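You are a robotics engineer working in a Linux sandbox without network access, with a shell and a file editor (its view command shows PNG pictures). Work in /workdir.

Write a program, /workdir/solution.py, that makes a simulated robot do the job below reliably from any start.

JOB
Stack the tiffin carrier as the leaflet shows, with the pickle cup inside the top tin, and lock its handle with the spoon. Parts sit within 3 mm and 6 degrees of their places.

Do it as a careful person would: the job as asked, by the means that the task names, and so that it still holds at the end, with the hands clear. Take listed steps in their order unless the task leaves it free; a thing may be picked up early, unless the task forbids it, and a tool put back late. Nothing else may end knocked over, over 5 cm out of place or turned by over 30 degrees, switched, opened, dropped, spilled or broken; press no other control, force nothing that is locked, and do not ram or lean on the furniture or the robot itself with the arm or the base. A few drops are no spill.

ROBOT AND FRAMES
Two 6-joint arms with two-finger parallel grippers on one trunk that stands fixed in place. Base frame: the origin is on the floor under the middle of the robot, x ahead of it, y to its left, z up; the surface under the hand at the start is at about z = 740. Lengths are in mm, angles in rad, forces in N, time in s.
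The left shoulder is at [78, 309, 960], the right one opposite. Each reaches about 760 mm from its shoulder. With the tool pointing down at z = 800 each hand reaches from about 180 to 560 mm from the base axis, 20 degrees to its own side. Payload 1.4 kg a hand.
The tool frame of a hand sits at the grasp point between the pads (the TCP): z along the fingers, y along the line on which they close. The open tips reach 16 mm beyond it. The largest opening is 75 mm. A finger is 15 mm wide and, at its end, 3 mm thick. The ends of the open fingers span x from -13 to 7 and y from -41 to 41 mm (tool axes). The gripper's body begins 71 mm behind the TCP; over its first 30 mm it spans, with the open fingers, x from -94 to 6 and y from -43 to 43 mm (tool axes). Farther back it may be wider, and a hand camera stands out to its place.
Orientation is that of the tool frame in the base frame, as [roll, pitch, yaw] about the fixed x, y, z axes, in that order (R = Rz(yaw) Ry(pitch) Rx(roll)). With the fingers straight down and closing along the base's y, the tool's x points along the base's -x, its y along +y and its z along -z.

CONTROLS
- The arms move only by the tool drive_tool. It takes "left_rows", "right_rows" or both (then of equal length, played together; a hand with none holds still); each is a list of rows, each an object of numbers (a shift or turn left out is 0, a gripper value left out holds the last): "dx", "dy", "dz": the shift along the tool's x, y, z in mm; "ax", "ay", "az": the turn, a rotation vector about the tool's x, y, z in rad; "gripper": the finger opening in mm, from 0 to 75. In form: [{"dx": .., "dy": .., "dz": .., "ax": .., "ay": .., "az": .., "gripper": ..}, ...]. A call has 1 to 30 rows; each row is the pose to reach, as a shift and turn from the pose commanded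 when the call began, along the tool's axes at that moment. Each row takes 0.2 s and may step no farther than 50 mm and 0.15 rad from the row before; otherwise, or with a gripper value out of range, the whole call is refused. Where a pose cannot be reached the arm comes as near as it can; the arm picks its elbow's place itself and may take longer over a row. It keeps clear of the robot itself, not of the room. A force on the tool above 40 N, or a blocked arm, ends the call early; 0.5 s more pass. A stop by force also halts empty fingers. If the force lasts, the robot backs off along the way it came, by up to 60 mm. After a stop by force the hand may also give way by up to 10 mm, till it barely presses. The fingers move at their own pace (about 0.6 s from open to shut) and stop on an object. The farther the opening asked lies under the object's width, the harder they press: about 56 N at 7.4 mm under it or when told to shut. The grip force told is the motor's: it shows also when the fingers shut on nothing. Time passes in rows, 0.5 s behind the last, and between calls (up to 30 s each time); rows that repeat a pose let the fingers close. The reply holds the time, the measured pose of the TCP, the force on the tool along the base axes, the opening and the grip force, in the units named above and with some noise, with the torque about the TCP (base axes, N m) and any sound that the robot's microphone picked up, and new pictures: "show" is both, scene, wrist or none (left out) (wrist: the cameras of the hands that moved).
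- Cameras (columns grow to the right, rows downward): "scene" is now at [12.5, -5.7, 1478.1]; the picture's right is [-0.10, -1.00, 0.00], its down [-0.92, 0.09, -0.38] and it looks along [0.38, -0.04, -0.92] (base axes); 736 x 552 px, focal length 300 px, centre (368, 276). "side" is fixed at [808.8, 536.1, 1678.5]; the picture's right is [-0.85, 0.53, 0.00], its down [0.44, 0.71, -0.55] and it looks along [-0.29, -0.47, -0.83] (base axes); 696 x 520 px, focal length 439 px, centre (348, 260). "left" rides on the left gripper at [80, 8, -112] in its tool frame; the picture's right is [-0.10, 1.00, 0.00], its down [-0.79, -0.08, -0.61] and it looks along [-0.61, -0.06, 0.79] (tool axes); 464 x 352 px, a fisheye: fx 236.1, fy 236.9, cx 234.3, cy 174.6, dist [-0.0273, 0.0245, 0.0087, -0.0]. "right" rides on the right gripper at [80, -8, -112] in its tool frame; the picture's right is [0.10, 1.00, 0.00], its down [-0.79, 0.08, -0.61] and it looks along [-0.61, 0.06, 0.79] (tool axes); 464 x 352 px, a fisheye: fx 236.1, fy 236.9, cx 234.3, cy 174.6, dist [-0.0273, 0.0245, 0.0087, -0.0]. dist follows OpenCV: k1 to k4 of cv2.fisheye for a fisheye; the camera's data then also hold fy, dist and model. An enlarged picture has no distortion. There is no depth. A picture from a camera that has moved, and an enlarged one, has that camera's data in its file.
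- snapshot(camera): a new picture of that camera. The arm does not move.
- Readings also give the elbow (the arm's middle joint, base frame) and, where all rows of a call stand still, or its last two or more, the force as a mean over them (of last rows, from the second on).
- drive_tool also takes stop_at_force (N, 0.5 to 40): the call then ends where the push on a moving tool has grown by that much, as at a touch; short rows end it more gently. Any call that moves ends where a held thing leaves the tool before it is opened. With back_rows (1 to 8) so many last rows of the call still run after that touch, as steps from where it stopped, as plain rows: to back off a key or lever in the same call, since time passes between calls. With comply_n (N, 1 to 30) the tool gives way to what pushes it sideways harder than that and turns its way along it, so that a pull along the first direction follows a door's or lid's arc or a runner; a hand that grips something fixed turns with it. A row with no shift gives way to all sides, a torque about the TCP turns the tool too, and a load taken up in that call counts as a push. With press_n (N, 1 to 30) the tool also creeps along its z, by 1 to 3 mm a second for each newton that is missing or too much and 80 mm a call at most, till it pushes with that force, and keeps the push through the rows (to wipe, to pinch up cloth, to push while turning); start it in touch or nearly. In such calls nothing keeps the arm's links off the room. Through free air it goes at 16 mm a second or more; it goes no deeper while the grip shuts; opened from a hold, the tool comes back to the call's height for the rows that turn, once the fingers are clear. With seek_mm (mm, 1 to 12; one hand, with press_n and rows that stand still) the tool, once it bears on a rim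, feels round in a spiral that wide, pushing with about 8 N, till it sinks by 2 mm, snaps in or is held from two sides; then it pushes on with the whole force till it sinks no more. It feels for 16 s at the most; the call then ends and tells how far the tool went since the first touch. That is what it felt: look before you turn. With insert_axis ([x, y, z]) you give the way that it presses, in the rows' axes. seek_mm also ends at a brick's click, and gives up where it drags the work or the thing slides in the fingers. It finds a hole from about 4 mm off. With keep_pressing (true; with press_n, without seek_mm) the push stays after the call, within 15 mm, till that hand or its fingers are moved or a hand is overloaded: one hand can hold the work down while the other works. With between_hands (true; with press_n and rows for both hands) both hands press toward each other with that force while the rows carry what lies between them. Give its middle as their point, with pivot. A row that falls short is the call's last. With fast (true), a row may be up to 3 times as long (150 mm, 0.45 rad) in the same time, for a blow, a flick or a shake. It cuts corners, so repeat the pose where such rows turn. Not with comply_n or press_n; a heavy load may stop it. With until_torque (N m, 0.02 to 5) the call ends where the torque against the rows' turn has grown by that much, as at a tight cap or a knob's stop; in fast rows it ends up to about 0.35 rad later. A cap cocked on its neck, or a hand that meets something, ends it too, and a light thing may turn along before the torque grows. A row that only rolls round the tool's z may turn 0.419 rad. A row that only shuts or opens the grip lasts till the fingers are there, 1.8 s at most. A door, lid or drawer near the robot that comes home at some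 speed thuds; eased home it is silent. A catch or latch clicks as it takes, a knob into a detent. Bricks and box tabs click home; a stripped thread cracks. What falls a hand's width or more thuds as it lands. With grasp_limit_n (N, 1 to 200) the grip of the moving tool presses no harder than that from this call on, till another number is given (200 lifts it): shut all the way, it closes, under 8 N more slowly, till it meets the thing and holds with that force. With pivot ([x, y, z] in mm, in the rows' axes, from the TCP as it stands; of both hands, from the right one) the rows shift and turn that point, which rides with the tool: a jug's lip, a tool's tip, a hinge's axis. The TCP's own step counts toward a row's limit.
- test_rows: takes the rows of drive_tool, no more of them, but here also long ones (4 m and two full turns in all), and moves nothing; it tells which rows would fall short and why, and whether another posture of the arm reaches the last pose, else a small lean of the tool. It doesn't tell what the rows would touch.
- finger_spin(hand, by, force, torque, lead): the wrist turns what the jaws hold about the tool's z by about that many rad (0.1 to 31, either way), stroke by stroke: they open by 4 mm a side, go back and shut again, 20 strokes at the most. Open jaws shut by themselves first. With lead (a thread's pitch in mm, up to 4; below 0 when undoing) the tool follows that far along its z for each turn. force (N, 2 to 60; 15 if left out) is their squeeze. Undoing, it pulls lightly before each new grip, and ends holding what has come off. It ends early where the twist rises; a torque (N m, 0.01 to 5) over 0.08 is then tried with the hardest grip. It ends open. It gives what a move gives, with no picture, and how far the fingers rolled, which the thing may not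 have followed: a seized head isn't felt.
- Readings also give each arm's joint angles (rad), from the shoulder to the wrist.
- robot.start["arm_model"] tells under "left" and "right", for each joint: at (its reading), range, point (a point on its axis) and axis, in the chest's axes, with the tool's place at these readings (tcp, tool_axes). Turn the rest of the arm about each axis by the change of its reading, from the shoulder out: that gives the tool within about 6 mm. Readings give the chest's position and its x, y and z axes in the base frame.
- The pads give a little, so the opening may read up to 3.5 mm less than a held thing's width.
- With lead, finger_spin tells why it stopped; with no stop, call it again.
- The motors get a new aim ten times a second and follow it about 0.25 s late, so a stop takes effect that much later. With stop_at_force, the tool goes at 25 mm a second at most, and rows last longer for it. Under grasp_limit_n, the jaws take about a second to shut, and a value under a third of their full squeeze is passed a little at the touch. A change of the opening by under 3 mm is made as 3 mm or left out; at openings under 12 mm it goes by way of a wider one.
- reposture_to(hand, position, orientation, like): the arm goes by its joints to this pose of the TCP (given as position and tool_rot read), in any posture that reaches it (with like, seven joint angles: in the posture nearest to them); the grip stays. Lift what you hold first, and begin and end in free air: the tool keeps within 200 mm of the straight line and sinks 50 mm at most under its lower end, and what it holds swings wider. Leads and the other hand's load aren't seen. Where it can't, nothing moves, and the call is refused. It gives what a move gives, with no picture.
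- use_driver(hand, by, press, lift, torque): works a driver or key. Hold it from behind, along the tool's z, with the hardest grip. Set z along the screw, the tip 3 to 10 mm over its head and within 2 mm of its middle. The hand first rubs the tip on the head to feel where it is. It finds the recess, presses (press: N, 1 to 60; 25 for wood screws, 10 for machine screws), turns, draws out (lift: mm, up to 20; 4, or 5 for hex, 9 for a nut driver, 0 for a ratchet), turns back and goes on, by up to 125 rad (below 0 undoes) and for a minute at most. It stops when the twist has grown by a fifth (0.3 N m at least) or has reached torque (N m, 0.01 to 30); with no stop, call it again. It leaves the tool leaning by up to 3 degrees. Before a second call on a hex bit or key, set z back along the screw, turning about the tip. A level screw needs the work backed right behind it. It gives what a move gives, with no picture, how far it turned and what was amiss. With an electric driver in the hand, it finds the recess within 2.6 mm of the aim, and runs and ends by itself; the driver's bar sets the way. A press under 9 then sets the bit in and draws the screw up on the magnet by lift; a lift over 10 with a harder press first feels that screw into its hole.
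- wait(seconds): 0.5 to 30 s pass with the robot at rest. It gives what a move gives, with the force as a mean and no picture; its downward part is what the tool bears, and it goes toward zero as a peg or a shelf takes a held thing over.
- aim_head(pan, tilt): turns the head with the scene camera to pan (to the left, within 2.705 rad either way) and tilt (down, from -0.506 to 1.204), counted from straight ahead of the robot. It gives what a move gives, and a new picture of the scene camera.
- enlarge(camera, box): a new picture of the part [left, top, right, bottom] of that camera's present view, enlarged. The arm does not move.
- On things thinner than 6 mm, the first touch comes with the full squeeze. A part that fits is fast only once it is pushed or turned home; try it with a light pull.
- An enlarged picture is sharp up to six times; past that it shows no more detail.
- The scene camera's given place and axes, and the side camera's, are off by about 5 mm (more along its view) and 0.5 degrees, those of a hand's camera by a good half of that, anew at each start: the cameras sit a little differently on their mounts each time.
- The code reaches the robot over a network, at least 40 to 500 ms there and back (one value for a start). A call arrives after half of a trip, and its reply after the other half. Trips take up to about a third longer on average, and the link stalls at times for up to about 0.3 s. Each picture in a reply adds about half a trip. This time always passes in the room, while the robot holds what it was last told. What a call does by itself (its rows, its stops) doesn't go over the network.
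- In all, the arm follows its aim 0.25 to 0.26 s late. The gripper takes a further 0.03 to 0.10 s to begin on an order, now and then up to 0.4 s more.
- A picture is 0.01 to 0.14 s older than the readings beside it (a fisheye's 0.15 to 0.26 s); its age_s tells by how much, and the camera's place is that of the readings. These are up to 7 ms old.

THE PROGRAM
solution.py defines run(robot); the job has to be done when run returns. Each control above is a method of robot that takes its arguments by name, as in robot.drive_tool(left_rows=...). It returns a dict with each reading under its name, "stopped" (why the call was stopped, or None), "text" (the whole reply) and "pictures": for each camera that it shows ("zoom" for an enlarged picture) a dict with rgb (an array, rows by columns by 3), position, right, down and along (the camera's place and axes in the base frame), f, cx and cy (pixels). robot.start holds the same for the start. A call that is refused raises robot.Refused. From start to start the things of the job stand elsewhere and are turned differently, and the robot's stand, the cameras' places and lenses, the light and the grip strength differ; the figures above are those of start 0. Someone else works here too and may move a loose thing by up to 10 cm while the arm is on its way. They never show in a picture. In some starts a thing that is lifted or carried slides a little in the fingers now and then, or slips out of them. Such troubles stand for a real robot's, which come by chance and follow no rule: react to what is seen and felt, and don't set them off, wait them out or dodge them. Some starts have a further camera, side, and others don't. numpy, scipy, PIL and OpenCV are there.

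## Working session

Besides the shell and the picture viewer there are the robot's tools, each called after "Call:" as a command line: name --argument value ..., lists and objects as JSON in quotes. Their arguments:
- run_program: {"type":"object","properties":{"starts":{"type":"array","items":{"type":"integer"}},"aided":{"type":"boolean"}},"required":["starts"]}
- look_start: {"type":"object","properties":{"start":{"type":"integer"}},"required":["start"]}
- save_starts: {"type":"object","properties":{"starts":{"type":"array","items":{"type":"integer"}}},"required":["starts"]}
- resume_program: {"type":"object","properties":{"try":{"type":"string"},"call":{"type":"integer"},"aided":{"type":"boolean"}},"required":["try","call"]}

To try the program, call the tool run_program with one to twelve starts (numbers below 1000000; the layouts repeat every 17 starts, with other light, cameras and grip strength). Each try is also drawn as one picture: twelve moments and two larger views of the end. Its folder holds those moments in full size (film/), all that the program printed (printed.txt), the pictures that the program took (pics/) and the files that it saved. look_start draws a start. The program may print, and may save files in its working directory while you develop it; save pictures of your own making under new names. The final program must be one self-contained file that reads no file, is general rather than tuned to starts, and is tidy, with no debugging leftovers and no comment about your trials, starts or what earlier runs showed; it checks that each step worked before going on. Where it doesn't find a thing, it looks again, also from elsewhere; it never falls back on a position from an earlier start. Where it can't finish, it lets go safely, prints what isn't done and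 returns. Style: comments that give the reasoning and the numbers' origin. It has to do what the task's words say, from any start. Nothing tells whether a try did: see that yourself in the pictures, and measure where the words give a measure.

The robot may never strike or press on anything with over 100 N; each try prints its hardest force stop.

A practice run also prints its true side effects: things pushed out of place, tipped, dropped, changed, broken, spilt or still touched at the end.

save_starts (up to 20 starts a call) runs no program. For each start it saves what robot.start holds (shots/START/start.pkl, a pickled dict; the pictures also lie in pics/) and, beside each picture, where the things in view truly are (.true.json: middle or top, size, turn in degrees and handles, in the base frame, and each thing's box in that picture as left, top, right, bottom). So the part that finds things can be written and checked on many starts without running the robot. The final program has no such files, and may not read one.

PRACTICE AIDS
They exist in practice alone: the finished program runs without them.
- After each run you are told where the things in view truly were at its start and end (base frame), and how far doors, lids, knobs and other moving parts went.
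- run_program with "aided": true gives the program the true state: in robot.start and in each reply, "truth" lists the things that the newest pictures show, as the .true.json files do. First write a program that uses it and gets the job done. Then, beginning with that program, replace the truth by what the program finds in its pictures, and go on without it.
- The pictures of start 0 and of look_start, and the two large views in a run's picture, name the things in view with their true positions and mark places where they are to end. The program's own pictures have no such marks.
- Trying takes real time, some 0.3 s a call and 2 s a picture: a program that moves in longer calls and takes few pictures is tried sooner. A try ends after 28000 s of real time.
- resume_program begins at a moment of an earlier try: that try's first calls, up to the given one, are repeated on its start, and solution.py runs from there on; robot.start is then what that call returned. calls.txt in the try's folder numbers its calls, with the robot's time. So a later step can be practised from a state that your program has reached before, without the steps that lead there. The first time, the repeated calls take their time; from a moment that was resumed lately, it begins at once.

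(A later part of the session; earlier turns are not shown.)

```bash
cd /workdir; sed -n 1,420p src/60_job.py
```

```text
# --------------------------------------------------------------------- job

# Ways to a goal are lists of stops: a shift from it, in its axes laid level, and the mm allowed.
ON_TO_TABLE = [(48 * Z, np.inf), (14 * Z, 2.5)]

# Held by its shank, the spoon goes in till the fingers near the handle, 49 mm short of home.
# Its tip comes over the handle's end 102 mm before that, and to the first post 91 mm before.
THREADED = pose((49, 0, 1.2), ON_REST[:3, :3])  # from its seat, in the middle of the window
THREADING = [(149 * X + 6 * Z, np.inf), (110 * X + 4 * Z, 1.5), (98 * X + 3 * Z, 1.5),
             (95 * X, 0.7), (84 * X, 1.3), (65 * X, 1.8), (33 * X, 2.5), (0 * X, 2.5)]
# In the frame's axes, where the left hand looks on meanwhile: so that it hides nothing from the
# head, and sees the shank against the table, from 50 degrees further round.
WITNESS = pose((-62, 43, 318), tool_axes(-20 * DEG, 36 * DEG, 40 * DEG))
# With its bowl level the spoon stands on an edge of its shank, and would roll 15 degrees to a
# flat. So it is left just short of level, leaning on the windows' sides.
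LEANING = rot(2.7 * DEG * X)
CUP_SQUEEZE = 20  # N; the thin cup would give under the full grip


def way_down(kind, z):
    """The way to a seat at height z in the frame."""
    clear = POST_TOP - z  # how high the part must be held to pass over the posts
    if kind == "lid":
        # It passes the posts by under 2 mm, so it comes in between them from the far side,
        # where its round edge finds the gap. Its plug is 18 mm deep, and tight for the last 8.
        return [(62 * Y + 48 * Z, np.inf), (26 * Y + 26 * Z, 2.0), (23 * Z, 1.0), (12 * Z, 2.5)]
    if kind == "tin":
        # Its foot passes the posts' tips, and then its lugs, 29 mm up, take them. A tip may
        # catch there, so that step is too short to wedge it.
        stops = [(clear + 28, np.inf), (clear + 6, 0.9), (clear - 23, 1.2), (clear - 34, 1.3),
                 *[(height, 2.0) for height in np.arange(clear - 80, 25, -50)], (9, 1.5)]
    elif kind == "cup":  # no seat centres it, so it is steered till it stands
        stops = [(clear + 12, np.inf), (50, 2.0), (22, 1.5), (5, 1.2), (-1.5, 0.7)]
    else:
        stops = [(clear + 28, np.inf), (clear + 5, 0.8), (clear - 8, 1.8), (6, 1.8)]
    return [(height * Z, slack) for height, slack in stops]


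def in_base_axes(stops, goal):
    return [(rot(Z * yaw_of(goal)) @ shift, slack) for shift, slack in stops]


class Move:
    """One way to bring a part to a goal, and what it costs; its stops are in the base axes."""

    def __init__(self, cost=np.inf, part=None, hand=None, grasp=None, goal=None):
        self.cost, self.part, self.hand, self.grasp, self.goal = cost, part, hand, grasp, goal
        self.stops, self.stacking = ON_TO_TABLE, False

    @property
    def lift(self):
        """How far the part is first raised; one that sits badly goes back to its first stop."""
        if self.stacking and self.part.distance(self.goal) < 40:
            return Z * (self.stops[0][0][2] + self.goal[2, 3] - self.part.place[2, 3])
        # The heavy frame sags.
        return Z * (48 if self.part.kind == "frame" else 32) + self.part.out_from_plate

    def adapt(self, roll, slide):
        """Lets the spoon keep an unforeseen roll in the fingers, and slides these along it."""
        self.goal, self.grasp = rolled(self.goal, roll), copy.copy(self.grasp)
        self.grasp.tool = pose(slide * X, rot(-roll * X)) @ self.grasp.tool
        return self.grasp

    def has_route(self, solids):
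        tool = self.grasp.tool
        return route(self.hand, shifted(self.part.place @ tool, self.lift),
                     shifted(self.goal @ tool, self.stops[0][0]),
                     laden_balls(self.grasp.width, self.part.kind, inv(tool)), solids) is not None


def cheapest(moves):
    return min(moves, key=lambda move: move.cost, default=Move())


class Job:
    def __init__(self, robot):
        self.rig = Rig(robot)
        self.arms = self.rig.arms
        self.bench = Bench(self.rig)
        self.site = None
        self.repeats = 0  # of the last touch on this part: pressing a lid, levelling the spoon
        self.tried = []  # the grasps used on this layer; a retry rather takes another

    # Planning

    def arrivals(self, kind, goal, solids, stops):
        """For each hand and family of grasps: (cost, grasp) for setting a part down at goal."""
        entry = np.array([shift for shift, _ in stops])
        watched = shifted(goal, entry[1])
        # The share of its edges that the gripper may well hide from the head camera.
        bearable = {"lid": 0.55, "cup": 1.0}.get(kind, 0.4)

        def further_cost(hand, grasp):
            tool = watched @ grasp.tool
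            bodies = [apply(tool, body) for body in gripper_bodies(grasp.width)]
            drawn = Drawn(kind, watched, self.bench.plan.view, bodies + link_bodies(hand, tool))
            hidden = (1 - len(drawn.pixels) / drawn.total) / bearable
            return grasp.cost + hidden**4 if hidden < 1.25 else np.inf

        return {(hand, family): found for hand in self.arms for family, found
                in best_by_family(hand, kind, goal, solids, entry, further_cost).items()}

    def direct_moves(self, part, goal, arrivals, solids):
        """The moves to goal in a single grasp, best first."""
        moves = []
        for hand in self.arms:
            picks = best_by_family(hand, part.kind, part.place, solids)
            for family, (cost, grasp) in picks.items():
                if (hand, family) in arrivals:
                    more, twin = arrivals[hand, family]
                    more += 1.5 * self.tried.count((part.kind, hand, family))
                    moves.append(Move(cost + more, part, hand, grasp,
                                      goal @ twin.tool @ inv(grasp.tool)))
        return sorted(moves, key=lambda move: move.cost)

    def move_aside(self, part, site, onward):
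        """The best move to a free spot; onward(place) is the cost of going on from there."""
        bench = self.bench
        solids = bench.solids(part)
        hands = [hand for hand in self.arms if best_by_family(hand, part.kind, part.place, solids)]

        def awkwardness(spot):  # an arm is most at ease about 330 mm ahead of its foot
            return min((norm(spot - ARM_FOOT[hand] * [1, 0.8, 0] - [330, 0, TABLE])
                        for hand in hands), default=0)

        spots, best = [], Move()
        for spot in sorted(bench.free_spots(part, site), key=awkwardness):
            if len(spots) >= 8 or best.cost < 4 + 2 * len(spots):
                break
            if all(norm(spot - other) > 60 for other in spots):
                spots.append(spot)
                for yaw in [0] if part.kind in ROUND else np.arange(-180, 0, 30) * DEG:
                    goal = level(spot, yaw) @ (OFF_REST if part.kind == "spoon" else np.eye(4))
                    arrivals = self.arrivals(part.kind, goal, solids, ON_TO_TABLE)
                    move = cheapest(self.direct_moves(part, goal, arrivals, solids))
                    if move.cost < best.cost:
                        move.cost += onward(goal)
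                    if move.cost < best.cost and move.has_route(solids):
                        best = move
        return best

    def move_toward(self, part, goal, stops):
        """The move to goal, or to a spot where the part can be taken anew if that is easier."""
        solids, stacking = self.bench.solids(part), stops is not ON_TO_TABLE
        stops = in_base_axes(stops, goal)
        arrivals = self.arrivals(part.kind, goal, solids, stops)
        direct = Move()
        for move in self.direct_moves(part, goal, arrivals, solids)[:12]:
            move.stops, move.stacking = stops, stacking
            if move.has_route(solids):
                direct = move
                break
        if direct.cost < 10:
            return direct
        detour = self.move_aside(part, goal, lambda place: 3 + cheapest(self.direct_moves(
            Part(part.kind, place), goal, arrivals, solids)).cost)
        return cheapest([direct, detour])

    def blockers(self, site):
        """Loose parts so near the site that the frame, or later the hand, would lack room."""
        room = {"tin": 150, "lid": 140, "cup": 125, "handle": 165, "spoon": 0}
        return [part for part in self.bench.loose if part.distance(site) < room[part.kind]]

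    def choose_site(self):
        """Where to stack: in reach of both hands, with the posts square to the head's sight.

        The camera judges depth worst, and that way the posts' tapered tips forgive the most.
        """
        bench = self.bench
        spoons = bench.parts_of("spoon")
        fixed = bench.fixtures + [solid for spoon in spoons
                                  for solid in part_solids("spoon", spoon.place)]

        def cost(site):
            x, y, _ = foot = site[:3, 3]
            low = min(solid.distance(foot + Z * 15) for solid in fixed)
            high = min(solid.distance(foot + Z * 200) for solid in bench.fixtures)
            reach = np.hypot(x - 60, abs(y) + 300)  # of the farther arm
            return ((max(reach - 410, 0) / 22) ** 2 + (max(350 - x, 0) / 20) ** 2
                    + (max(110 - low, 0) / 27) ** 4 + (max(200 - high, 0) / 15) ** 2
                    + 2.5 * len(self.blockers(site)))

        def spoon_cost(site, spoon):
            """Of fetching it from between the robot's plate and the stack, with room to spare."""
            site = shifted(site, -12 * X)
            solids = [plate_moved(10)] + [solid for kind, z in [("frame", 0), *LAYERS]
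                                          for solid in part_solids(kind, shifted(site, Z * z))]
            goal = site @ SPOON_SEAT @ THREADED
            arrivals = self.arrivals("spoon", goal, solids, in_base_axes(THREADING, goal))
            return min(cheapest(self.direct_moves(spoon, goal, arrivals, solids)).cost, 40)

        best, least = None, np.inf
        for site in sorted((bench.facing_head(np.array([x, y, TABLE]))
                            for x in range(320, 500, 10) for y in range(-140, 141, 10)), key=cost):
            if cost(site) < least - 2:  # no way with the spoon costs less than that
                total = cost(site) + sum(spoon_cost(site, spoon) for spoon in spoons)
                if total < least:
                    best, least = site, total
        return best

    # Looking

    def edge_on(self, arm, part):
        """Whether a strong lean has brought the hand's camera down to the plane of the rim."""
        sight = self.rig.camera(arm.hand)[:3, 3] - apply(part.place, Z[None] * HEIGHT["tin"])[0]
        return part.kind == "tin" and unit(sight) @ part.place[:3, 2] < np.sin(13 * DEG)

    def sight_part(self, arm, part, span):
        """Learns from the hand's camera where the tool truly is against a standing part."""
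        if self.edge_on(arm, part):
            return
        hiding = arm.bodies(fingers_only=True)
        if arm.load:  # it hides the part's top only as far as it stands above that
            body, top = Part(arm.load.kind, arm.tool @ arm.load.in_hand).body, part.body[:, 2].max()
            if body[:, 2].max() > top:
                hiding.append(np.maximum(body, (-np.inf, -np.inf, top)))
        view = self.rig.enlarged(arm.hand, part.body, span / 2 + 4)
        model, spread, turn = self.bench.model(part, close=True), FREE, 8 * DEG
        # From right above, these show their turn less well than they did at the first look.
        if span < 20 and model in ("frame", "spoon"):
            spread, turn = spreads(10, 6, 0.5, 0.5), 0
        elif span < 20 and model in ("handle", "spoon on table"):
            spread, turn = spreads(10, 6, 2, 3), 3 * DEG
        may_have_fallen = span > 20 and model == "spoon on table"
        fit = (locate_rolled if may_have_fallen else locate)(
            model, part.place, view, span, spread, turn, self.bench.hiders(part), hiding)
        if not (fit.good and arm.seen_at(part.place @ inv(fit.place) @ arm.tool)):
            if not (may_have_fallen and fit.good and fit.share > 0.65):
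                raise Setback(f"the {part.kind} isn't where it was")
            part.place = fit.place  # it lies higher, tipped or rolled

    def sight_load(self, arm):
        """Learns from the hand's camera how the load sits in the fingers."""
        load = arm.load
        if not arm.holds:
            raise Setback(f"the {load.kind} has slipped out")
        part = Part(load.kind, arm.tool @ load.in_hand)
        # The cup and the spoon show well only against the table; they are taken to sit as gripped.
        if part.kind not in ("cup", "spoon") and not self.edge_on(arm, part):
            view = self.rig.enlarged(arm.hand, part.body, 10)
            fit = locate(part.kind, part.place, view, 14, turn=14 * DEG,
                         bodies=arm.bodies(fingers_only=True))
            if fit.good and (fit.share > 0.7 or apart(fit.place, part.place) < 8):
                load.in_hand = inv(arm.tool) @ fit.place

    def watch(self, arm, arrived, stacking):
        """Learns where the load truly is, and the frame if stacking.

        On arrival the tool may be some centimetres off; after that it strays but little.
        """
        load, bench = arm.load, self.bench
        span, spread = (32, spreads(20, 6, 4, 5)) if arrived else (10, spreads(10, 2.5, 1.5, 3))
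        # The head camera judges the height and tilt of small parts poorly. Past the cup and the
        # handle, the hand's own camera sees the stack; the spoon has the other hand as a witness.
        by_hand = stacking and load.kind in ("cup", "handle")
        witnessed = stacking and load.kind == "spoon"
        if arrived or by_hand:
            self.sight_load(arm)
        if by_hand:
            self.sight_part(arm, bench.stack[-1], span)
            if load.kind == "cup":
                return
            spread = spreads(10, 0.8, 0.4, 5)
        part = Part(load.kind, arm.tool @ load.in_hand)
        points = np.vstack([part.body, bench.frame.body]) if stacking else part.body
        view = self.rig.enlarged("scene", points, span)
        riders = [apply(inv(part.place), body) for body in arm.bodies()]
        model, turn = bench.model(part), 9 * DEG
        if part.kind == "frame":  # one post is behind the hand, and the other edge on
            model, turn, spread = "frame base", 0, spreads(20, 6, 4, 0.1)
        fit = locate(model, part.place, view, span, spread, turn, riders + bench.hiders(part))
        sure = fit.good
        if witnessed and fit.share > 0.5:  # two views make up for how little each shows
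            fit = self.witness(fit.place, view, riders, arrived)
            sure = fit.share > 0.5
            if not sure and not arrived and apart(fit.place, part.place) < 2.5:
                return  # a post may hide it from the witness; the head has it where it should be
        if sure and load.kind == "spoon":
            # The readings are up to 6 degrees off; by any more, it has rolled in the fingers.
            roll = roll_of(inv(arm.reading @ load.in_hand) @ fit.place)
            load.in_hand = rolled(load.in_hand, roll - np.clip(roll, -6 * DEG, 6 * DEG))
        if not (sure and arm.seen_at(fit.place @ inv(load.in_hand))):
            if arrived:
                raise Setback(f"the {load.kind} isn't seen in the hand")
            self.watch(arm, True, stacking)  # it may have slid in the fingers
        elif stacking:
            hands = [body for each in self.arms.values() for body in each.bodies()]
            fit = locate("frame", bench.frame.place, view, 8, spreads(4, 0.01, 0.001, 0.6), 0,
                         bench.hiders(bench.frame), hands + [Part(load.kind, fit.place).body])
            if fit.share > 0.6 and fit.seen > 0.15:
                bench.frame.place = fit.place
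            elif arrived and fit.share < 0.4:
                raise Setback("the frame isn't where it was")

    def post_witness(self):
        """Brings the left hand's camera to the stack, and learns its pose from the handle."""
        arm, bench = self.arms["left"], self.bench
        # It steps back along its sight from an upright right hand, to keep 45 mm off that wrist.
        upright = max(1 - self.arms["right"].load.grasp.lean / (20 * DEG), 0)
        post = bench.frame.place @ shifted(WITNESS, upright * np.array([-30, 10, 30]))
        arm.travel(post, bench.solids(), 75)
        self.sight_part(arm, bench.stack[-1], 40)
        arm.glide(post)
        self.sight_part(arm, bench.stack[-1], 12)

    def witness(self, place, head_view, riders, unsure):
        """The spoon's pose by the head's view and the left hand's together."""
        spoon = Part("spoon", place)
        bodies = [apply(place, body) for body in riders + self.bench.hiders(spoon)]
        view = self.rig.enlarged("left", spoon.body, 25 if unsure else 12)
        fingers = self.arms["left"].bodies(fingers_only=True)
        sights = [("spoon", head_view, bodies), ("spoon shank", view, bodies + fingers)]
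        return triangulate(place, sights, 16 if unsure else 6,
                           spreads(20, 10, 5, 5, roll=6 if unsure else 0.05))

    # Handling

    def park(self, arm):
        """Takes the arm out of the head camera's sight, but not beyond the table's edge."""
        side = np.sign(ARM_FOOT[arm.hand][1])
        edge = abs(self.bench.table[3 if side > 0 else 2])
        swing = side * np.arcsin(np.clip((edge - 335) / 304, 0.2, 0.9))
        tool = pose(ARM_FOOT[arm.hand] + rot(Z * swing) @ (200, 0, 30), tool_axes(swing, 0))
        if apart(arm.tool, tool) > 25:
            arm.travel(tool, self.bench.solids())

    def close_on(self, move, squeeze=200):
        """Comes down on the part by the hand's camera, and grips it."""
        arm, part, grasp = self.arms[move.hand], move.part, move.grasp
        self.tried.append((part.kind, move.hand, grasp.family))
        expected = part.place
        arm.travel(expected @ grasp.tool @ grasp.way_in[0], self.bench.solids(), grasp.opening)
        self.bench.forget(part)  # whatever happens now, it will have to be looked for anew
        landmark = part.kind == "cup" and self.bench.tin_round(part) or part
        self.sight_part(arm, landmark, 36)
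        if self.bench.model(part, close=True) == "spoon on table":
            grasp = move.adapt(roll_of(part.place) - roll_of(expected), self.bench.past_block(part))
        _, over, around = part.place @ grasp.tool @ grasp.way_in
        for stop, slack in ((over, 2.0), (around, 1.2)):
            arm.way_out, reading = arm.reading, arm.reading_for(stop)
            if apart(reading, off_plate(reading[None], arm.opening)[0]) > 3 * slack:
                raise Setback("the robot's plate is in the way")
            for _ in range(5):
                arm.glide(stop, slack=slack, loose=0 * Z)
                self.sight_part(arm, landmark, 10)
                if apart(arm.tool, stop) < 1.3 * slack:
                    break
            if apart(arm.tool, stop) > 3.5 * slack:
                raise Setback(f"the fingers don't get round the {part.kind}")
        arm.grip(0, grasp_limit_n=squeeze)
        if not grasp.width / 2 < arm.opening < grasp.width + 4:
            arm.grip(grasp.opening)
            raise Setback(f"the fingers missed the {part.kind}")
        arm.load, arm.way_out = Load(part.kind, grasp, part.place, arm.reading_for(around)), None
        # What the tool was off its mark stays, save along the line on which the fingers close.
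        arm.load.in_hand = shifted(arm.load.in_hand, (inv(arm.tool) @ around)[:3, 3] * [1, 0, 1])
        return arm

    def guide(self, arm, goal, stops, stacking):
        """Brings the load through its stops, looking and correcting at each.

        goal() is asked anew after each look, for the frame may be nudged on the way.
        """
        load, frame = arm.load, self.bench.frame
        stood, end = frame.place, goal()
        # What counts is the end that goes in first, across the way that it goes.
        spoon = load.kind == "spoon"
        lead, way = pose(-100 * X * spoon), end[:3, 0] if spoon else Z
        for index, (shift, slack) in enumerate(stops):
            for _ in range(6):
                arm.glide(shifted(end, shift) @ inv(load.in_hand), 7,
                          slack * (1 - 0.35 * spoon), way)
                self.watch(arm, False, stacking)
                end = goal()
                miss = apart(arm.tool @ load.in_hand @ lead, shifted(end, shift) @ lead, way)
                # Once it is lined up, a wide miss means that it is caught, and mustn't be forced.
                caught = index > 0 and miss > 5.5 or frame.distance(stood) > 9
                if miss < 1.3 * slack or caught:
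                    break
            if miss > 3 * slack or caught:
                raise Setback(f"the {load.kind} doesn't line up with its place")

    def carry(self, move):
        """Takes the part to its goal and lets it go there."""
        kind, stacking, goal = move.part.kind, move.stacking, self.bench.with_frame(move.goal)
        arm = self.close_on(move, CUP_SQUEEZE if kind == "cup" else 200)
        lifted = shifted(arm.tool, move.lift)
        if move.lift[0]:  # first out of its rest's notches
            arm.glide(shifted(arm.tool, 11 * Z))
        arm.glide(lifted)
        self.sight_load(arm)
        outside = shifted(move.goal, move.stops[0][0]) @ inv(arm.load.in_hand)
        arm.travel(outside, self.bench.solids(move.part))
        if kind == "spoon" and stacking:
            self.thread(arm, move, outside)
            return
        self.watch(arm, True, stacking)
        self.guide(arm, goal, move.stops[1:], stacking)
        if move.stops[-1][0][2] > 0:  # the soft arm aims a little too low, so that it surely stands
            arm.glide(shifted(goal(), -2.5 * Z) @ inv(arm.load.in_hand), stride=4)
        if stacking and kind == "lid":
            self.press_lid(arm)
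        self.let_go(arm, outside)
        if not stacking:
            move.part.place = move.goal
            if kind != "frame":
                self.bench.loose.append(move.part)

    def thread(self, arm, move, outside):
        """Puts the spoon through the first window, and tips it till it all but hangs there."""
        goal = self.bench.with_frame(move.goal)
        self.post_witness()
        for tries_left in (2, 1, 0):  # backing off is far safer than putting it back on its rest
            try:
                self.watch(arm, True, False)
                # By the head alone, the tip may be some mm nearer to the handle than it seems.
                before = move.stops[1][0] + 6 * move.goal[:3, 0]
                arm.glide(shifted(goal(), before) @ inv(arm.load.in_hand))
```

```bash
cd /workdir; sed -n 420,700p src/60_job.py; cat dev/hooks.py
```

```text
                arm.glide(shifted(goal(), before) @ inv(arm.load.in_hand))
                arm.way_out = arm.reading_for(outside)
                self.watch(arm, True, True)
                self.guide(arm, goal, move.stops[1:], True)
                break
            except Setback as setback:
                if not (tries_left and arm.holds and arm.aim_is_sure):
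                    raise
                print("Trying again:", setback)
                arm.back_out()
        window = self.bench.frame.place @ pose((POST_X, 0, SILL + WINDOW / 2))
        arm.load.origin = arm.way_out = None
        arm.glide(window @ pose(0 * Z, rot(12 * DEG * Y)) @ inv(window) @ arm.tool, 7)
        self.let_go(arm)

    def centre_cup(self, cup):
        """Shifts the cup to the middle of its tin, just off the floor."""
        goal, solids = matched("cup", self.bench.seat(), cup.place), self.bench.solids()
        if len(self.tried) > 1:  # what one shift has left over, the next would leave too
            goal = shifted(goal, 0.4 * offset(cup.place, goal)[0] * [1, 1, 0])

        def further_cost(hand, grasp):
            return grasp.cost + strain(hand, (goal @ grasp.tool @ grasp.way_in)[None],
                                       gripper_balls(grasp.opening), solids)[0]

        move = cheapest(
            Move(cost + 1.5 * self.tried.count(("cup", hand, family)), cup, hand, grasp, goal)
            for hand in self.arms for family, (cost, grasp)
            in best_by_family(hand, "cup", cup.place, solids, None, further_cost).items())
        if move.part is None:
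            raise Setback("the fingers have no room round the cup")
        arm = self.close_on(move, CUP_SQUEEZE)
        arm.glide(shifted(arm.tool, 6 * Z))
        self.guide(arm, self.bench.with_frame(goal), way_down("cup", 0)[-2:], True)
        self.let_go(arm, shifted(arm.tool, 80 * Z))

    def press_lid(self, arm):
        """A lid takes up to 25 N; the joints' friction may add to that, so a retry is harder."""
        self.repeats += 1
        arm.load.origin = None  # pulling it out now would lift the tin with it
        arm.press_down(27 if self.repeats == 1 else 35)

    def let_go(self, arm, away=None):
        grasp, arm.load = arm.load.grasp, None
        arm.grip(grasp.opening)
        arm.glide(shifted(arm.tool @ grasp.way_in[1], 8 * Z), 15)
        if away is not None and away[2, 3] > arm.tool[2, 3]:
            arm.glide(away, 20)

    # The steps

    def prepare(self):
        for arm in self.arms.values():
            sure = arm.measure_mount()
            self.park(arm)
            if not sure:
                arm.measure_mount()
        self.bench.first_survey()
        for kind in ("spoon", "handle", "cup"):  # they bear on the site
            self.search(kind)
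        self.site = self.choose_site()

    def set_out_frame(self):
        """One move toward having the frame stand on the site; tells if it already does."""
        site, frame = self.site, self.bench.frame
        shift, turn = offset(site, frame.place)
        if norm(shift) < 20 and norm(turn) < 12 * DEG:
            return True
        moves = [self.move_aside(part, site, lambda place: 0) for part in self.blockers(site)]
        move = cheapest(moves or [self.move_toward(frame, site, ON_TO_TABLE)])
        if move.part is None:
            raise Setback("no way to move the frame into reach")
        self.carry(move)
        return False

    def search(self, kind):
        """The loose parts of a kind. The hands look for any that the head can't see."""
        bench = self.bench
        bench.find_loose()
        for hand, y in (("right", -40), ("left", 190), ("right", -300), ("left", 450)):
            if not bench.parts_of(kind):
                arm = self.arms[hand]
                arm.travel(pose((255, y, 985), tool_axes(0, -10 * DEG)), bench.solids(), 75)
                # The readings leave the camera some degrees off; a known part tells by how much.
                known = [part for part in bench.loose + (bench.stack[-1:] or [bench.frame])
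                         if part.kind != "cup"]
                for part in sorted(known, key=lambda part: part.distance(arm.tool))[:3]:
                    with contextlib.suppress(Setback):
                        self.sight_part(arm, part, 36)
                        break
                bench.find_under(hand, kind)
                self.park(arm)
        return bench.parts_of(kind)

    def add_layer(self, tried):
        """One move toward having the next layer seated; tells if it already is."""
        bench = self.bench
        kind, z = LAYERS[len(bench.layers)]
        top = bench.next_layer() if tried else None
        if top and bench.accept(top):
            self.repeats, self.tried = 0, []
            return True
        if top and kind == "cup":
            self.centre_cup(top)
            return False
        if tried and not top and bench.cup_has_slid():
            return False
        parts = [top] if top else self.search(kind)
        if not top and not bench.layers and not self.set_out_frame():
            return False
        seat, stops = bench.seat(), way_down(kind, z)
        move = cheapest(self.move_toward(part, seat, stops) for part in parts)
        if move.part is None:
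            raise Setback(f"no {kind} is in view and in reach")
        if (top and kind == "lid" and top.place[2, 3] < seat[2, 3] + 11
                and tilt_of(top.place) < 5 * DEG):
            arm = self.close_on(move)  # it is in the tin, but not home
            self.press_lid(arm)
            self.let_go(arm, shifted(arm.tool, seat[:3, :3] @ stops[0][0]))
        else:
            self.carry(move)
        return False

    def lock(self, tried):
        """One move toward having the spoon through both posts; tells if it already is."""
        bench = self.bench
        spoon, seat = tried and bench.spoon_in_posts(), bench.spoon_seat()
        if not spoon:
            bench.loose = []  # its place is taken anew, against the stack that now stands by it
            move = cheapest(self.move_toward(spoon, seat @ THREADED, THREADING)
                            for spoon in self.search("spoon"))
            if move.part is None:
                raise Setback("the spoon isn't in view and in reach")
            self.carry(move)
            return False
        lie = inv(seat) @ spoon.place
        move = cheapest(Move(cost, spoon, "right", grasp, seat) for cost, grasp in best_by_family(
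            "right", "bowl", spoon.place, bench.solids(), None, own_cost).values())
        # The windows leave it 1.3 mm of play to each side, which counts toward the 3 mm allowed.
        if abs(lie[0, 3]) < 1.6 and abs(lie[1, 3]) < 2.2 and norm(lie[1:3, 0]) < 2.5 * DEG:
            if abs(roll_of(lie)) < 4.4 * DEG:
                return True
            self.repeats += 1
            if self.repeats > 7 or move.part is None:
                print("The handle is locked, but the spoon's bowl isn't level.")
                return True
        if move.part:
            self.slide_home(move)
        elif lie[0, 3] > 25:
            self.roll_spoon(spoon)
        else:
            raise Setback("the spoon's bowl isn't in reach")
        return False

    def roll_spoon(self, spoon):
        """Takes the hanging spoon by its neck, and rolls it so that its bowl can be pinched."""
        wrong = roll_of(spoon.place) - roll_of(THREADED)
        turn = np.clip(-wrong, -35 * DEG, 35 * DEG)
        grasp = Grasp("spoon", "neck", 42 * X, 9, np.pi, 20 * DEG, 0, wrong + turn / 2, (4.5, 22))
        move = Move(0, spoon, "right", grasp, rolled(spoon.place, turn))
        arm = self.close_on(move)
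        arm.load.origin = None
        arm.glide(move.goal @ inv(arm.load.in_hand))
        self.let_go(arm)

    def slide_home(self, move):
        """Steers the spoon into the second post, pinching its bowl so lightly that it pivots."""
        arm, seat = self.close_on(move, 8), self.bench.spoon_seat
        arm.load.origin = None
        post = POST_X - SPOON_SEAT[0, 3]

        def lying():
            return inv(seat()) @ arm.tool @ arm.load.in_hand

        # Laid level, it no longer tips the handle, and shows to the left hand under the arch.
        arm.glide(seat() @ pose(lying()[0, 3] * X, LEANING) @ inv(arm.load.in_hand), 7)
        self.post_witness()
        self.watch(arm, True, True)
        roll = roll_of(lying())  # kept as it is: between the fingers it shows poorly
        sill, home = 0.0, -1.3  # the opening fingers draw it back by that much

        def goal():
            """It rides on the first sill like a lever, so each look tells how high that is."""
            nonlocal sill
            here = lying()
            sill = (sill + np.clip(here[2, 3] + here[2, 0] * (post - here[0, 3]), -1.5, 2)) / 2
            return (seat() @ pose((post, 0, sill), rot(Y * (1 - sill) / (2 * POST_X)))
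                    @ pose(-post * X, rot(roll * X)))

        # Its tip meets the second window 23 mm short of home.
        stops = (47, 2.2), (29, 0.8), (16, 1.6), (home, 1.6)
        self.guide(arm, goal, [(short * seat()[:3, 0], slack) for short, slack in stops
                               if short < lying()[0, 3] + 9], True)
        for _ in range(3):
            short = lying()[0, 3] - home
            if abs(short) < 0.7:
                break
            arm.glide(shifted(arm.tool, -short * seat()[:3, 0]), slack=0.5, loose=0 * Z)
            self.watch(arm, False, True)
        # The shank meets the windows' sides when the bowl is 2.1 mm off the middle.
        across = apply(lying(), BOWL * X[None])[0, 1]
        arm.glide(shifted(arm.tool, -(3.5 + across) * seat()[:3, 1]), 2)
        self.let_go(arm)

    def recover(self):
        """Sets down whatever is held where it came from, and parks the hands, a free one first."""
        for arm in sorted(self.arms.values(), key=lambda arm: bool(arm.load)):
            load = arm.load
            if load and (load.origin is None or not arm.holds):
                arm.load = None
                arm.grip(load.grasp.opening)
            arm.back_out()
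            safe = TABLE + POST_TOP + (55 if arm.load else 25)
            if arm.tool[2, 3] < safe or not arm.aim_is_sure:
                near = bool(self.bench.frame) and self.bench.frame.distance(arm.tool) < 130
                arm.rise_to(max(safe * near, arm.tool[2, 3] + (15 if near else 45)))
            if arm.load:
                tool = load.origin @ inv(load.in_hand)
                frame = self.bench.frame if load.kind == "frame" else None
                lift = Z * 45 + Part(load.kind, load.origin).out_from_plate
                arm.travel(shifted(tool, lift), self.bench.solids(frame))
                arm.shift, arm.skew = offset(load.origin_reading, load.origin @ load.grasp.tool)
                arm.glide(shifted(tool, Z * (30 if frame else 12)), slack=1.0)
                arm.follow([arm.reading_for(shifted(tool, -Z * 2))], 5, stop_at_force=15)
                self.let_go(arm, shifted(tool, lift + 20 * Z))
                arm.rise_to(arm.tool[2, 3])
            self.park(arm)

    def achieve(self, step):
        """Repeats a step, with a new look before each move, till it finds itself done."""
        setbacks, upset = 0, False
        for tries in range(20):
            try:
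                if upset:
                    self.recover()
                    upset = False
                if tries:
                    for arm in self.arms.values():
                        self.park(arm)
                    self.bench.find_frame()
                if step(tries > 0):
                    return
            except (Setback, self.rig.robot.Refused) as setback:
                setbacks, upset = setbacks + 1, True
                if setbacks == 7:
                    raise
                print("Trying again:", setback)
        raise Setback("too many tries")

    def finish(self):
        while len(self.bench.layers) < len(LAYERS):
            self.achieve(self.add_layer)
        self.achieve(self.lock)

    def give_up(self):
        """Frees and parks the hands. What can't be put back is lowered till it stands."""
        troubles = (Setback, self.rig.robot.Refused)
        with contextlib.suppress(*troubles):
            self.recover()
        for arm in self.arms.values():
            with contextlib.suppress(*troubles):
                if arm.load:
                    down = shifted(arm.reading, Z * (TABLE - arm.tool[2, 3]))
                    arm.follow(straight(arm.reading, down), 5, stop_at_force=12)
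                    self.let_go(arm)
                self.park(arm)


def run(robot):
    job = None
    try:
        job = Job(robot)
        job.prepare()
        job.finish()
    except (Setback, robot.Refused) as setback:
        if job:
            job.give_up()
        left = [kind for kind, _ in LAYERS[len(job.bench.layers) if job else 0:]] + ["spoon"]
        print(f"Not done, as {setback}. Still to go on: {', '.join(left)}.")


# DEV HOOKS
import pickle, time, traceback, sys, builtins, base64
np.set_printoptions(precision=1, suppress=True, linewidth=200)
LOG = []; STATES = {}; _logf = []
def log(*a):
    if not _logf: _logf.append(open('log.txt', 'w'))
    builtins.print(*a, file=_logf[0], flush=True)
def print(*a, **k):
    log(Proxy.n, *a); builtins.print(Proxy.n, *[str(x)[:110] for x in a])
class Proxy:
    n = 0; t = 0.0; last = None; F = np.zeros(3); truth = {}
    def __init__(s, r): s.r = r; s.start = r.start; s.Refused = r.Refused
    def __getattr__(s, k):
        f = getattr(s.r, k)
        def g(**a):
            out = f(**a); Proxy.n += 1; Proxy.last = out if k != 'test_rows' else Proxy.last
            if out.get('time'): Proxy.t = out['time']
            if k == 'test_rows': log('   test', Proxy.n, out['text'][:150].replace('\n', ' | '))
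            if k == 'reposture_to': log('   reposture', Proxy.n, np.array(a['position']), out[a['hand'] + '_position'], out['stopped'])
            if k == 'drive_tool':
                h = 'left' if 'left_rows' in a else 'right'
                Proxy.F = np.array(out[h + '_wrist_force'])
                odd = [l for l in out['text'].split('\n') if 'out of reach' in l or not l.startswith(('left', 'right', 'chest', 'head', 'time', 'stops so far'))]
                if out['stopped'] or odd: log('   !!', Proxy.n, out['stopped'], odd)
                if norm(Proxy.F) > 12: log('   force', Proxy.n, Proxy.F, out[h + '_position'])
            return out
        return g
NAMES = {'tiffin frame': 'frame', 'tiffin tin': 'tin', 'tin lid': 'lid', 'pickle cup': 'cup', 'carrying handle': 'handle', 'locking spoon': 'spoon'}
def true_of(kind, place):
    kind = kind.split()[0]
    T = [t for t in (Proxy.last or {}).get('truth') or [] if NAMES.get(t['name']) == kind]
    if not T: return ''
    t = min(T, key=lambda t: norm(np.array(t['centre']) - place[:3, 3] - Z * HEIGHT[kind] / 2))
    return 'T %d %d %.0f y%d t%d' % (*t['centre'][:2], t['centre'][2] - t['size'][2] / 2 * (kind != 'spoon'), t['yaw'], t['tilt'])
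def note(who, kind, guess, view, fit, a=(), k={}):
    LOG.append(dict(n=getattr(view, 'n', Proxy.n), who=who, kind=kind, guess=guess, cam=view.place, a=a, k=k, fit=fit.place, share=fit.share, truth=(Proxy.last or {}).get('truth')))
    d, r = offset(guess, fit.place)
    log(' %3d %-10s %-6s %.2f/%.2f %s t%.1f y%.0f d%s r%s F%s %s' % (Proxy.n, who, kind, fit.share, fit.seen, fit.place[:3, 3], tilt_of(fit.place) / DEG, yaw_of(fit.place) / DEG, d, r / DEG, np.rint(Proxy.F).astype(int), true_of(kind, fit.place)))
_locate = locate
def locate(kind, guess, view, span, spread=FREE, turn=8 * DEG, riders=(), bodies=()):
    fit = _locate(kind, guess, view, span, spread, turn, riders, bodies)
    fr = sys._getframe(1)
    while fr.f_code.co_name in ('<genexpr>', 'likeliest', 'locate_rolled'): fr = fr.f_back
    note(fr.f_code.co_name, kind, guess, view, fit, (span, spread, turn), dict(riders=riders, bodies=bodies))
    return fit
_triangulate = triangulate
def triangulate(place, sights, span, spread):
    fit = _triangulate(place, sights, span, spread)
    note('stereo', 'spoon', place, sights[1][1], fit, (span, spread), dict(bodies=sights[1][2]))
    if JOB:
        P = inv(JOB[0].bench.spoon_seat()) @ fit.place
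        log('       tip', apply(P, -100 * X[None])[0], 'bowl', apply(P, BOWL * X[None])[0], 'rot', rotvec(P[:3, :3]) / DEG, 'shown %.0f' % shank_shown(fit.place[None], *sights[1][1:])[0])
    return fit
JOB = []
def after(cls, name, f):
    o = getattr(cls, name)
    def g(*a, **k):
        r = o(*a, **k); f(r, *a, **k); return r
    setattr(cls, name, g)
def before(cls, name, f):
    o = getattr(cls, name)
    def g(*a, **k):
        f(*a, **k); return o(*a, **k)
    setattr(cls, name, g)
SUMMARY = []
before(Job, "achieve", lambda s, *a: JOB.insert(0, s))
def _take(s, m, *a, **k):
    SUMMARY.append('%s@%d' % (m.part.kind[:3], Proxy.n))
    log('TAKE', Proxy.n, 't=%.0f' % Proxy.t, m.part.kind, m.hand, m.part.place[:3, 3], '->', m.goal[:3, 3], 'lean %.0f cost %.1f' % (m.grasp.family[1] / DEG, m.cost), np.array(m.grasp.family[0]))
before(Job, 'close_on', _take)
after(Rig, 'enlarged', lambda r, *a, **k: setattr(r, 'n', Proxy.n))
after(Arm, 'grip', lambda r, s, o, **k: log('   grip', Proxy.n, o, '->', s.opening, 'shift', s.shift, 'skew', s.skew / DEG, 'sag', s.sag * 1000, 'F', Proxy.F))
after(Arm, 'seen_at', lambda r, s, t: LOG.append(dict(n=Proxy.n, who='seen', hand=s.hand, reading=s.reading, tool=t, load=s.load and s.load.kind)))
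after(Job, 'sight_load', lambda r, s, arm: log('     in hand off', *[v * k for v, k in zip(offset(inv(arm.load.grasp.tool), arm.load.in_hand), (1, 1 / DEG))]))
before(Bench, 'accept', lambda s, p: log('SEATED?', Proxy.n, len(s.layers), p.kind, *[v * k for v, k in zip(offset(s.seat(), p.place), (1, 1 / DEG))]))
after(Bench, 'accept', lambda r, s, p: (SUMMARY.append('ok' if r else 'NO'), log('   ->', r)))
def freeze(o, memo):
    if isinstance(o, (Plan, Proxy)): return None
    if isinstance(o, dict): return {k: (('shape', v.shape) if k == 'rgb' else freeze(v, memo)) for k, v in o.items() if k not in ('pictures', 'truth')}
    if isinstance(o, list): return [freeze(v, memo) for v in o]
    if type(o).__name__ in globals() and hasattr(o, '__dict__'):
        if id(o) not in memo:
            memo[id(o)] = d = {'__c': type(o).__name__}; d.update(freeze(o.__dict__, memo))
        return memo[id(o)]
    return o
def thaw(o, memo):
    if isinstance(o, list): return [thaw(v, memo) for v in o]
    if not isinstance(o, dict): return o
    if '__c' not in o: return {k: (np.zeros(v[1], np.uint8) if k == 'rgb' else thaw(v, memo)) for k, v in o.items()}
    if id(o) not in memo:
        c = globals()[o['__c']]; memo[id(o)] = x = c.__new__(c); x.__dict__.update({k: thaw(v, memo) for k, v in o.items() if k != '__c'})
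    return memo[id(o)]
for _n in ('add_layer', 'lock'):
    if hasattr(Job, _n): before(Job, _n, lambda s, *a: STATES.__setitem__(Proxy.n, pickle.dumps(freeze(s, {}))))
def revive(robot, blob, n):
    job = thaw(pickle.loads(base64.b64decode(blob)), {}); job.rig.robot = robot; Proxy.n = n
    if not hasattr(job.rig, 'gains'): job.rig.gains = dict(scene=1, left=1, right=1)
    job.bench.plan = Plan(job.rig.overview()); return job
_run = run
def run(robot):
    try: _run(Proxy(robot))
    except Exception: builtins.print(traceback.format_exc()[-700:]); log(traceback.format_exc())
    pickle.dump(LOG, open('log.pkl', 'wb')); pickle.dump(STATES, open('states.pkl', 'wb'))
    builtins.print(' '.join(SUMMARY), 'cpu %.0f' % time.process_time())
```

```bash
cd /workdir; cat src/40_arm.py; cat tools/state.py tools/lg.sh; ls runs | tail -30
```

```text
# ------------------------------------------------------------------- robot


class Setback(Exception):
    """A step didn't go as planned; the job looks again and tries anew."""


class Load:
    """A part in a hand: its kind, its grasp, its pose in tool axes, and how to get rid of it."""

    def __init__(self, kind, grasp, origin, reading):
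        self.kind, self.grasp = kind, grasp
        self.in_hand = inv(grasp.tool)
        self.origin = origin  # where it was taken; None once it had better stay where it is
        self.origin_reading = reading


class Arm:
    """One arm: turns poses into rows, and lands where it should in spite of joint friction.

    A pose has three forms: the aim that is commanded, the reading of the motors, and where
    the tool truly is by the last picture.
    """

    # Friction makes each joint trail its aim by about this dead band, and move in small
    # jumps. Aims that swing through the band and die away centre the joints, to about 0.5 mm
    # at the tool. The elbow swings against the shoulder, so the tool itself barely stirs.
    DEAD_BAND = np.array([3.5, 9, 7, 4, 4, 4]) / 1000
    SWINGS = np.outer([2.6, -2.2, 1.85, -1.55, 1.3, -1.1, 0.9, -0.75, 0],
                      DEAD_BAND * [1, 1, -1, 1, 1, 1])
    STIFFNESS = np.array([80, 80, 80, 10, 10, 10]) * 1000.0  # N mm per rad, from force and give

    def __init__(self, rig, hand):
        self.rig, self.hand, self.load = rig, hand, None
        self.aim, self.aim_is_sure = self.reading, True
        self.sag = np.zeros(6)  # aim less reading, by joint, with the friction centred
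        self.shift, self.skew = np.zeros(3), np.zeros(3)  # true pose less reading
        self.mount = inv(self.reading) @ camera_place(rig.lenses[hand])
        self.way_out = None  # the reading to back out to, while the tool can't simply be lifted

    @property
    def reading(self):
        reply = self.rig.reply
        return pose(reply[self.hand + "_position"],
                    Rotation.from_euler("xyz", reply[self.hand + "_tool_rot"]).as_matrix())

    @property
    def tool(self):
        return pose(self.reading[:3, 3] + self.shift, rot(self.skew) @ self.reading[:3, :3])

    @property
    def opening(self):
        return self.rig.reply[self.hand + "_opening"]

    @property
    def holds(self):
        return bool(self.load) and self.opening > self.load.grasp.width / 2

    @property
    def force(self):
        return np.array(self.rig.reply[self.hand + "_wrist_force"])

    def seen_at(self, tool):
        """Takes this as the true pose, if the readings can be that far off; tells if so."""
        shift, skew = offset(self.reading, tool)
        credible = norm(shift[:2]) < 45 and abs(shift[2]) < 33 and norm(skew) < 14 * DEG
        if credible:
            self.shift, self.skew = shift, skew
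        return credible

    def reading_for(self, tool, share=1.0):
        return pose(tool[:3, 3] - share * self.shift, rot(-share * self.skew) @ tool[:3, :3])

    def bodies(self, fingers_only=False):
        bodies = [apply(self.tool, body) for body in gripper_bodies(self.opening, fingers_only)]
        return bodies if fingers_only else bodies + link_bodies(self.hand, self.reading)

    def rows_for(self, aims):
        return [dict(zip(("dx", "dy", "dz", "ax", "ay", "az"),
                         np.r_[step[:3, 3], rotvec(step[:3, :3])].tolist()))
                for step in inv(self.aim) @ aims]

    def past_plate(self, aims):
        """The aims, moved farther off the robot's plate if its own check wouldn't pass them."""
        choices = [aims] + [off_plate(aims, self.opening, margin) for margin in (4.5, 6, 8, 12)]
        for choice in [] if np.allclose(aims, choices[-1]) else choices:
            reply = self.rig.robot.test_rows(**{self.hand + "_rows": self.rows_for(choice)})
            if "would meet" not in reply["text"]:
                return choice
        return aims

    def play(self, aims, opening=None, **options):
        """Runs through aims, a row each; returns why it ended early, or None."""
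        for first in range(0, len(aims), 30):
            batch = self.past_plate(np.array(aims[first:first + 30]))
            rows = self.rows_for(batch)
            if opening is not None:
                rows[0]["gripper"] = float(opening)
            reply = self.rig.robot.drive_tool(**{self.hand + "_rows": rows}, **options)
            start, self.aim, self.rig.reply = self.aim, batch[-1], reply
            if reply["stopped"] or "out of reach" in reply["text"]:
                self.aim, self.aim_is_sure = self.reading, False
                # A stop resets the aim; where the robot shuns itself, it stays where it got to.
                short = re.search(r"row (\d+): the arm would meet.*?short by ([\d.]+)",
                                  reply["text"])
                if short and not reply["stopped"]:
                    before, row = [start, *batch][int(short[1]) - 1:][:2]
                    length = max(norm(offset(before, row)[0]), float(short[2]), 0.1)
                    self.aim = between(row, before, float(short[2]) / length)
                return reply["stopped"] or "out of reach"
        return None

    def aims_at(self, joints):
        return off_plate(tools_at(self.hand, np.clip(joints + self.sag, JOINT_LOW, JOINT_HIGH)),
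                         self.opening)

    def follow(self, readings, stride, **options):
        """Moves so that the readings follow a chain; returns why it ended early, or None."""
        joints = joints_for(self.hand, np.array([self.reading, *readings]))
        # Each joint is led by its dead band, or the tool would swerve as they set off in turn.
        rates = np.diff(joints, axis=0) * len(readings)
        aims = self.aims_at(joints[1:] + 0.9 * self.DEAD_BAND * np.clip(rates / 0.004, -1, 1))
        rows = paced(np.array([self.aim, *aims]), stride)
        return self.play(rows + rows[-1:], **options)  # the last row lets it arrive

    def insist(self, stopped):
        if stopped:
            raise Setback(f"the {self.hand} arm was stopped: {stopped}")

    def glide(self, tool, stride=10, slack=np.inf, loose=Z):
        """A straight move of the true tool, then settling till it reads within slack."""
        goal = self.reading_for(tool)
        if apart(self.reading, goal) > 3 or slack == np.inf:
            self.insist(self.follow(straight(self.reading, goal), stride))
        joints = joints_for(self.hand, goal)
        for _ in range(3):
            if apart(self.reading, goal, loose) < slack:
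                break
            self.insist(self.play(self.aims_at(joints + self.SWINGS)))
            # The limit keeps the aim from creeping on and on where the tool bears on something.
            aimed, reached = joints_for(self.hand, np.array([self.aim, self.reading])) - joints
            self.sag = np.clip(aimed - 0.5 * reached, -0.022, 0.022)

    def press_down(self, force):
        """Bears down with this force, and lets up again.

        Each joint's aim is set ahead by as much as the force bends it, so nothing pushes sideways.
        """
        joints = joints_for(self.hand, self.reading)
        heights = tools_at(self.hand, joints + 1e-4 * np.eye(7, 6))[:, 2, 3]
        give = (heights[6] - heights[:6]) / 1e-4 / self.STIFFNESS
        eased, asked = self.aim, 0.0

        def ramp(to):
            levels = np.linspace(asked, to, int(abs(to - asked) / 2.5) + 2)[1:]
            return tools_at(self.hand,
                            joints_for(self.hand, eased) + np.outer([*levels, to, to, to], give))

        for _ in range(4):
            missing = force - self.force[2]
            if missing < 1.5 or asked > 1.3 * force or self.play(ramp(asked + 0.8 * missing)):
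                break
            asked += 0.8 * missing
        self.insist(self.play(paced(np.array([self.aim, eased]), 6) + [eased] * 2))

    def back_out(self):
        way_out, self.way_out = self.way_out, None
        if way_out is not None:
            self.insist(self.follow(straight(self.reading, way_out), 10))

    def rise_to(self, height):
        """Goes straight up. After a stop the aim is uncertain, so it is set anew in free air."""
        self.glide(shifted(self.tool, Z * max(height - self.tool[2, 3], 0)))
        if not self.aim_is_sure:
            aim, reply = self.aims_at(joints_for(self.hand, self.reading))[0], self.rig.reply
            self.rig.reply = self.rig.robot.reposture_to(
                hand=self.hand, position=aim[:3, 3].tolist(),
                orientation=Rotation.from_matrix(aim[:3, :3]).as_euler("xyz").tolist(),
                like=reply[self.hand + "_joint angles"])
            self.aim, self.aim_is_sure = aim, True

    def travel(self, tool, solids, opening=None):
        """A long move round the obstacles. The error seen at its start fades on the way."""
        if opening and abs(opening - self.opening) > 3:
            self.grip(opening)  # the robot keeps clear of itself by the opening it sets out with
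        width, load = self.opening, self.load
        balls = laden_balls(width, load.kind, load.in_hand) if load else gripper_balls(width)
        chain = route(self.hand, self.tool, tool, balls, solids)
        if chain is None:
            raise Setback(f"no free way for the {self.hand} arm")
        along = effort(chain)
        shares = np.clip(1 - along / max(along[-1], 400), 0, 1)
        readings = [self.reading_for(*pair) for pair in zip(chain, shares)]
        self.shift, self.skew = self.shift * shares[-1], self.skew * shares[-1]
        self.sag *= 0.5  # much of it belongs to the posture that is left behind
        self.insist(self.follow(readings, 25 if load else 40))

    def grip(self, opening, **options):
        self.play([self.aim] * 3, opening, **options)

    def measure_mount(self):
        """Finds where the hand's camera sits, by the open fingertips; tells if it did."""
        view = self.rig.enlarged(self.hand, apply(self.tool, corners((0, 0, -10), (5, 55, 26))), 6)
        fit = locate("fingers", self.tool, view, 14, spreads(10, 10, 0.2, 0.2), turn=0)
        if fit.share > 0.6:
            self.mount = inv(fit.place) @ view.place
        return fit.share > 0.9


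class Rig:
    """The robot: its arms, its last readings, and enlarged views from its cameras."""

    def __init__(self, robot):
        self.robot, self.reply = robot, robot.start
        self.lenses = {name: robot.snapshot(camera=name)["pictures"][name]
                       for name in ("scene", *ARM_FOOT)}
        self.gains = {name: white_balance(lens) for name, lens in self.lenses.items()}
        self.arms = {hand: Arm(self, hand) for hand in ARM_FOOT}
        self.head = camera_place(self.lenses["scene"])

    def overview(self):
        reply = self.robot.snapshot(camera="scene")
        return View(reply["pictures"]["scene"], self.head, self.gains["scene"])

    def camera(self, name):
        return self.head if name == "scene" else self.arms[name].tool @ self.arms[name].mount

    def enlarged(self, name, points, margin):
        """A view that holds the points with margin mm round them."""
        lens = self.lenses[name]
        local = apply(inv(self.camera(name)), points)
        local = (local[:, None] + margin * np.array([X, -X, Y, -Y])).reshape(-1, 3)
        if name == "scene":
            offsets = local[:, :2] / local[:, 2:]
        else:  # the fisheye's radius grows with the angle, to within a percent
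            offsets = unit(local[:, :2]) * np.arctan2(norm(local[:, :2]), local[:, 2])[:, None]
        pixels = offsets * lens["f"] + [lens["cx"], lens["cy"]]
        size = np.array(lens["rgb"].shape[1::-1])
        # Undone, the fisheye's outermost columns would swamp the rest of the picture.
        border = np.array([0 if name == "scene" else 30, 0])
        low = np.clip(pixels.min(axis=0), border, size - border - 40)
        high = np.clip(pixels.max(axis=0), low + 40, size - border)
        reply = self.robot.enlarge(camera=name, box=np.r_[low, high].tolist())
        return View(reply["pictures"]["zoom"], self.camera(name), self.gains[name])
exec(open('/workdir/tools/lib.py').read())
for f in sorted(glob.glob('src/[4-9]*.py')): exec(compile(open(f).read(),f,'exec'))
_h=open('dev/hooks.py').read();exec(_h[_h.index('def thaw'):_h.index('for _n in')])
def state(run,n):
    d=min(glob.glob('runs/%s*'%run),key=len);S=pickle.load(open(d+'/states.pkl','rb'));k=max(k for k in S if k<=n)
    j=thaw(pickle.loads(S[k]),{})
    C=[l.split() for l in open(d+'/calls.txt')];m=max(int(c[0]) for c in C if c[3]=='snapshot' and int(c[0])<=n)
    j.bench.plan=Plan(View(load(picfile(d,m)),j.rig.head,gains_of(d,'scene')));return j
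#!/bin/bash
# lg.sh RUN n0 n1 : compact log lines
python3 - "$@" <<'P'
import sys,re,glob
f=glob.glob('/workdir/runs/%s*'%sys.argv[1]);f=min(f,key=len)+'/log.txt';a,b=int(sys.argv[2]),int(sys.argv[3]);n=0
for l in open(f):
    m=re.match(r'\s*(?:TAKE|grip|SEATED\?|!!|force)?\s*(\d+) ',l)
    if m: n=int(m.group(1))
    if a<=n<=b: print(re.sub(r'\.(?=[ \]])','',re.sub(r' +',' ',l.rstrip())).replace('[ ','[').replace(' ]',']').replace('-0 ','0 ').replace('-0]','0]')[:190])
P
048_start140
048_start141
048_start142
048_start143
048_start144
049_start144
050_start149
050_start150
050_start151
050_start152
050_start153
050_start154
050_start155
050_start156
050_start157
050_start159
050_start160
050_start161
051_start145
051_start146
051_start147
051_start148
051_start158
051_start166
051_start168
051_start170
051_start171
051_start174
051_start176
051_start178
```

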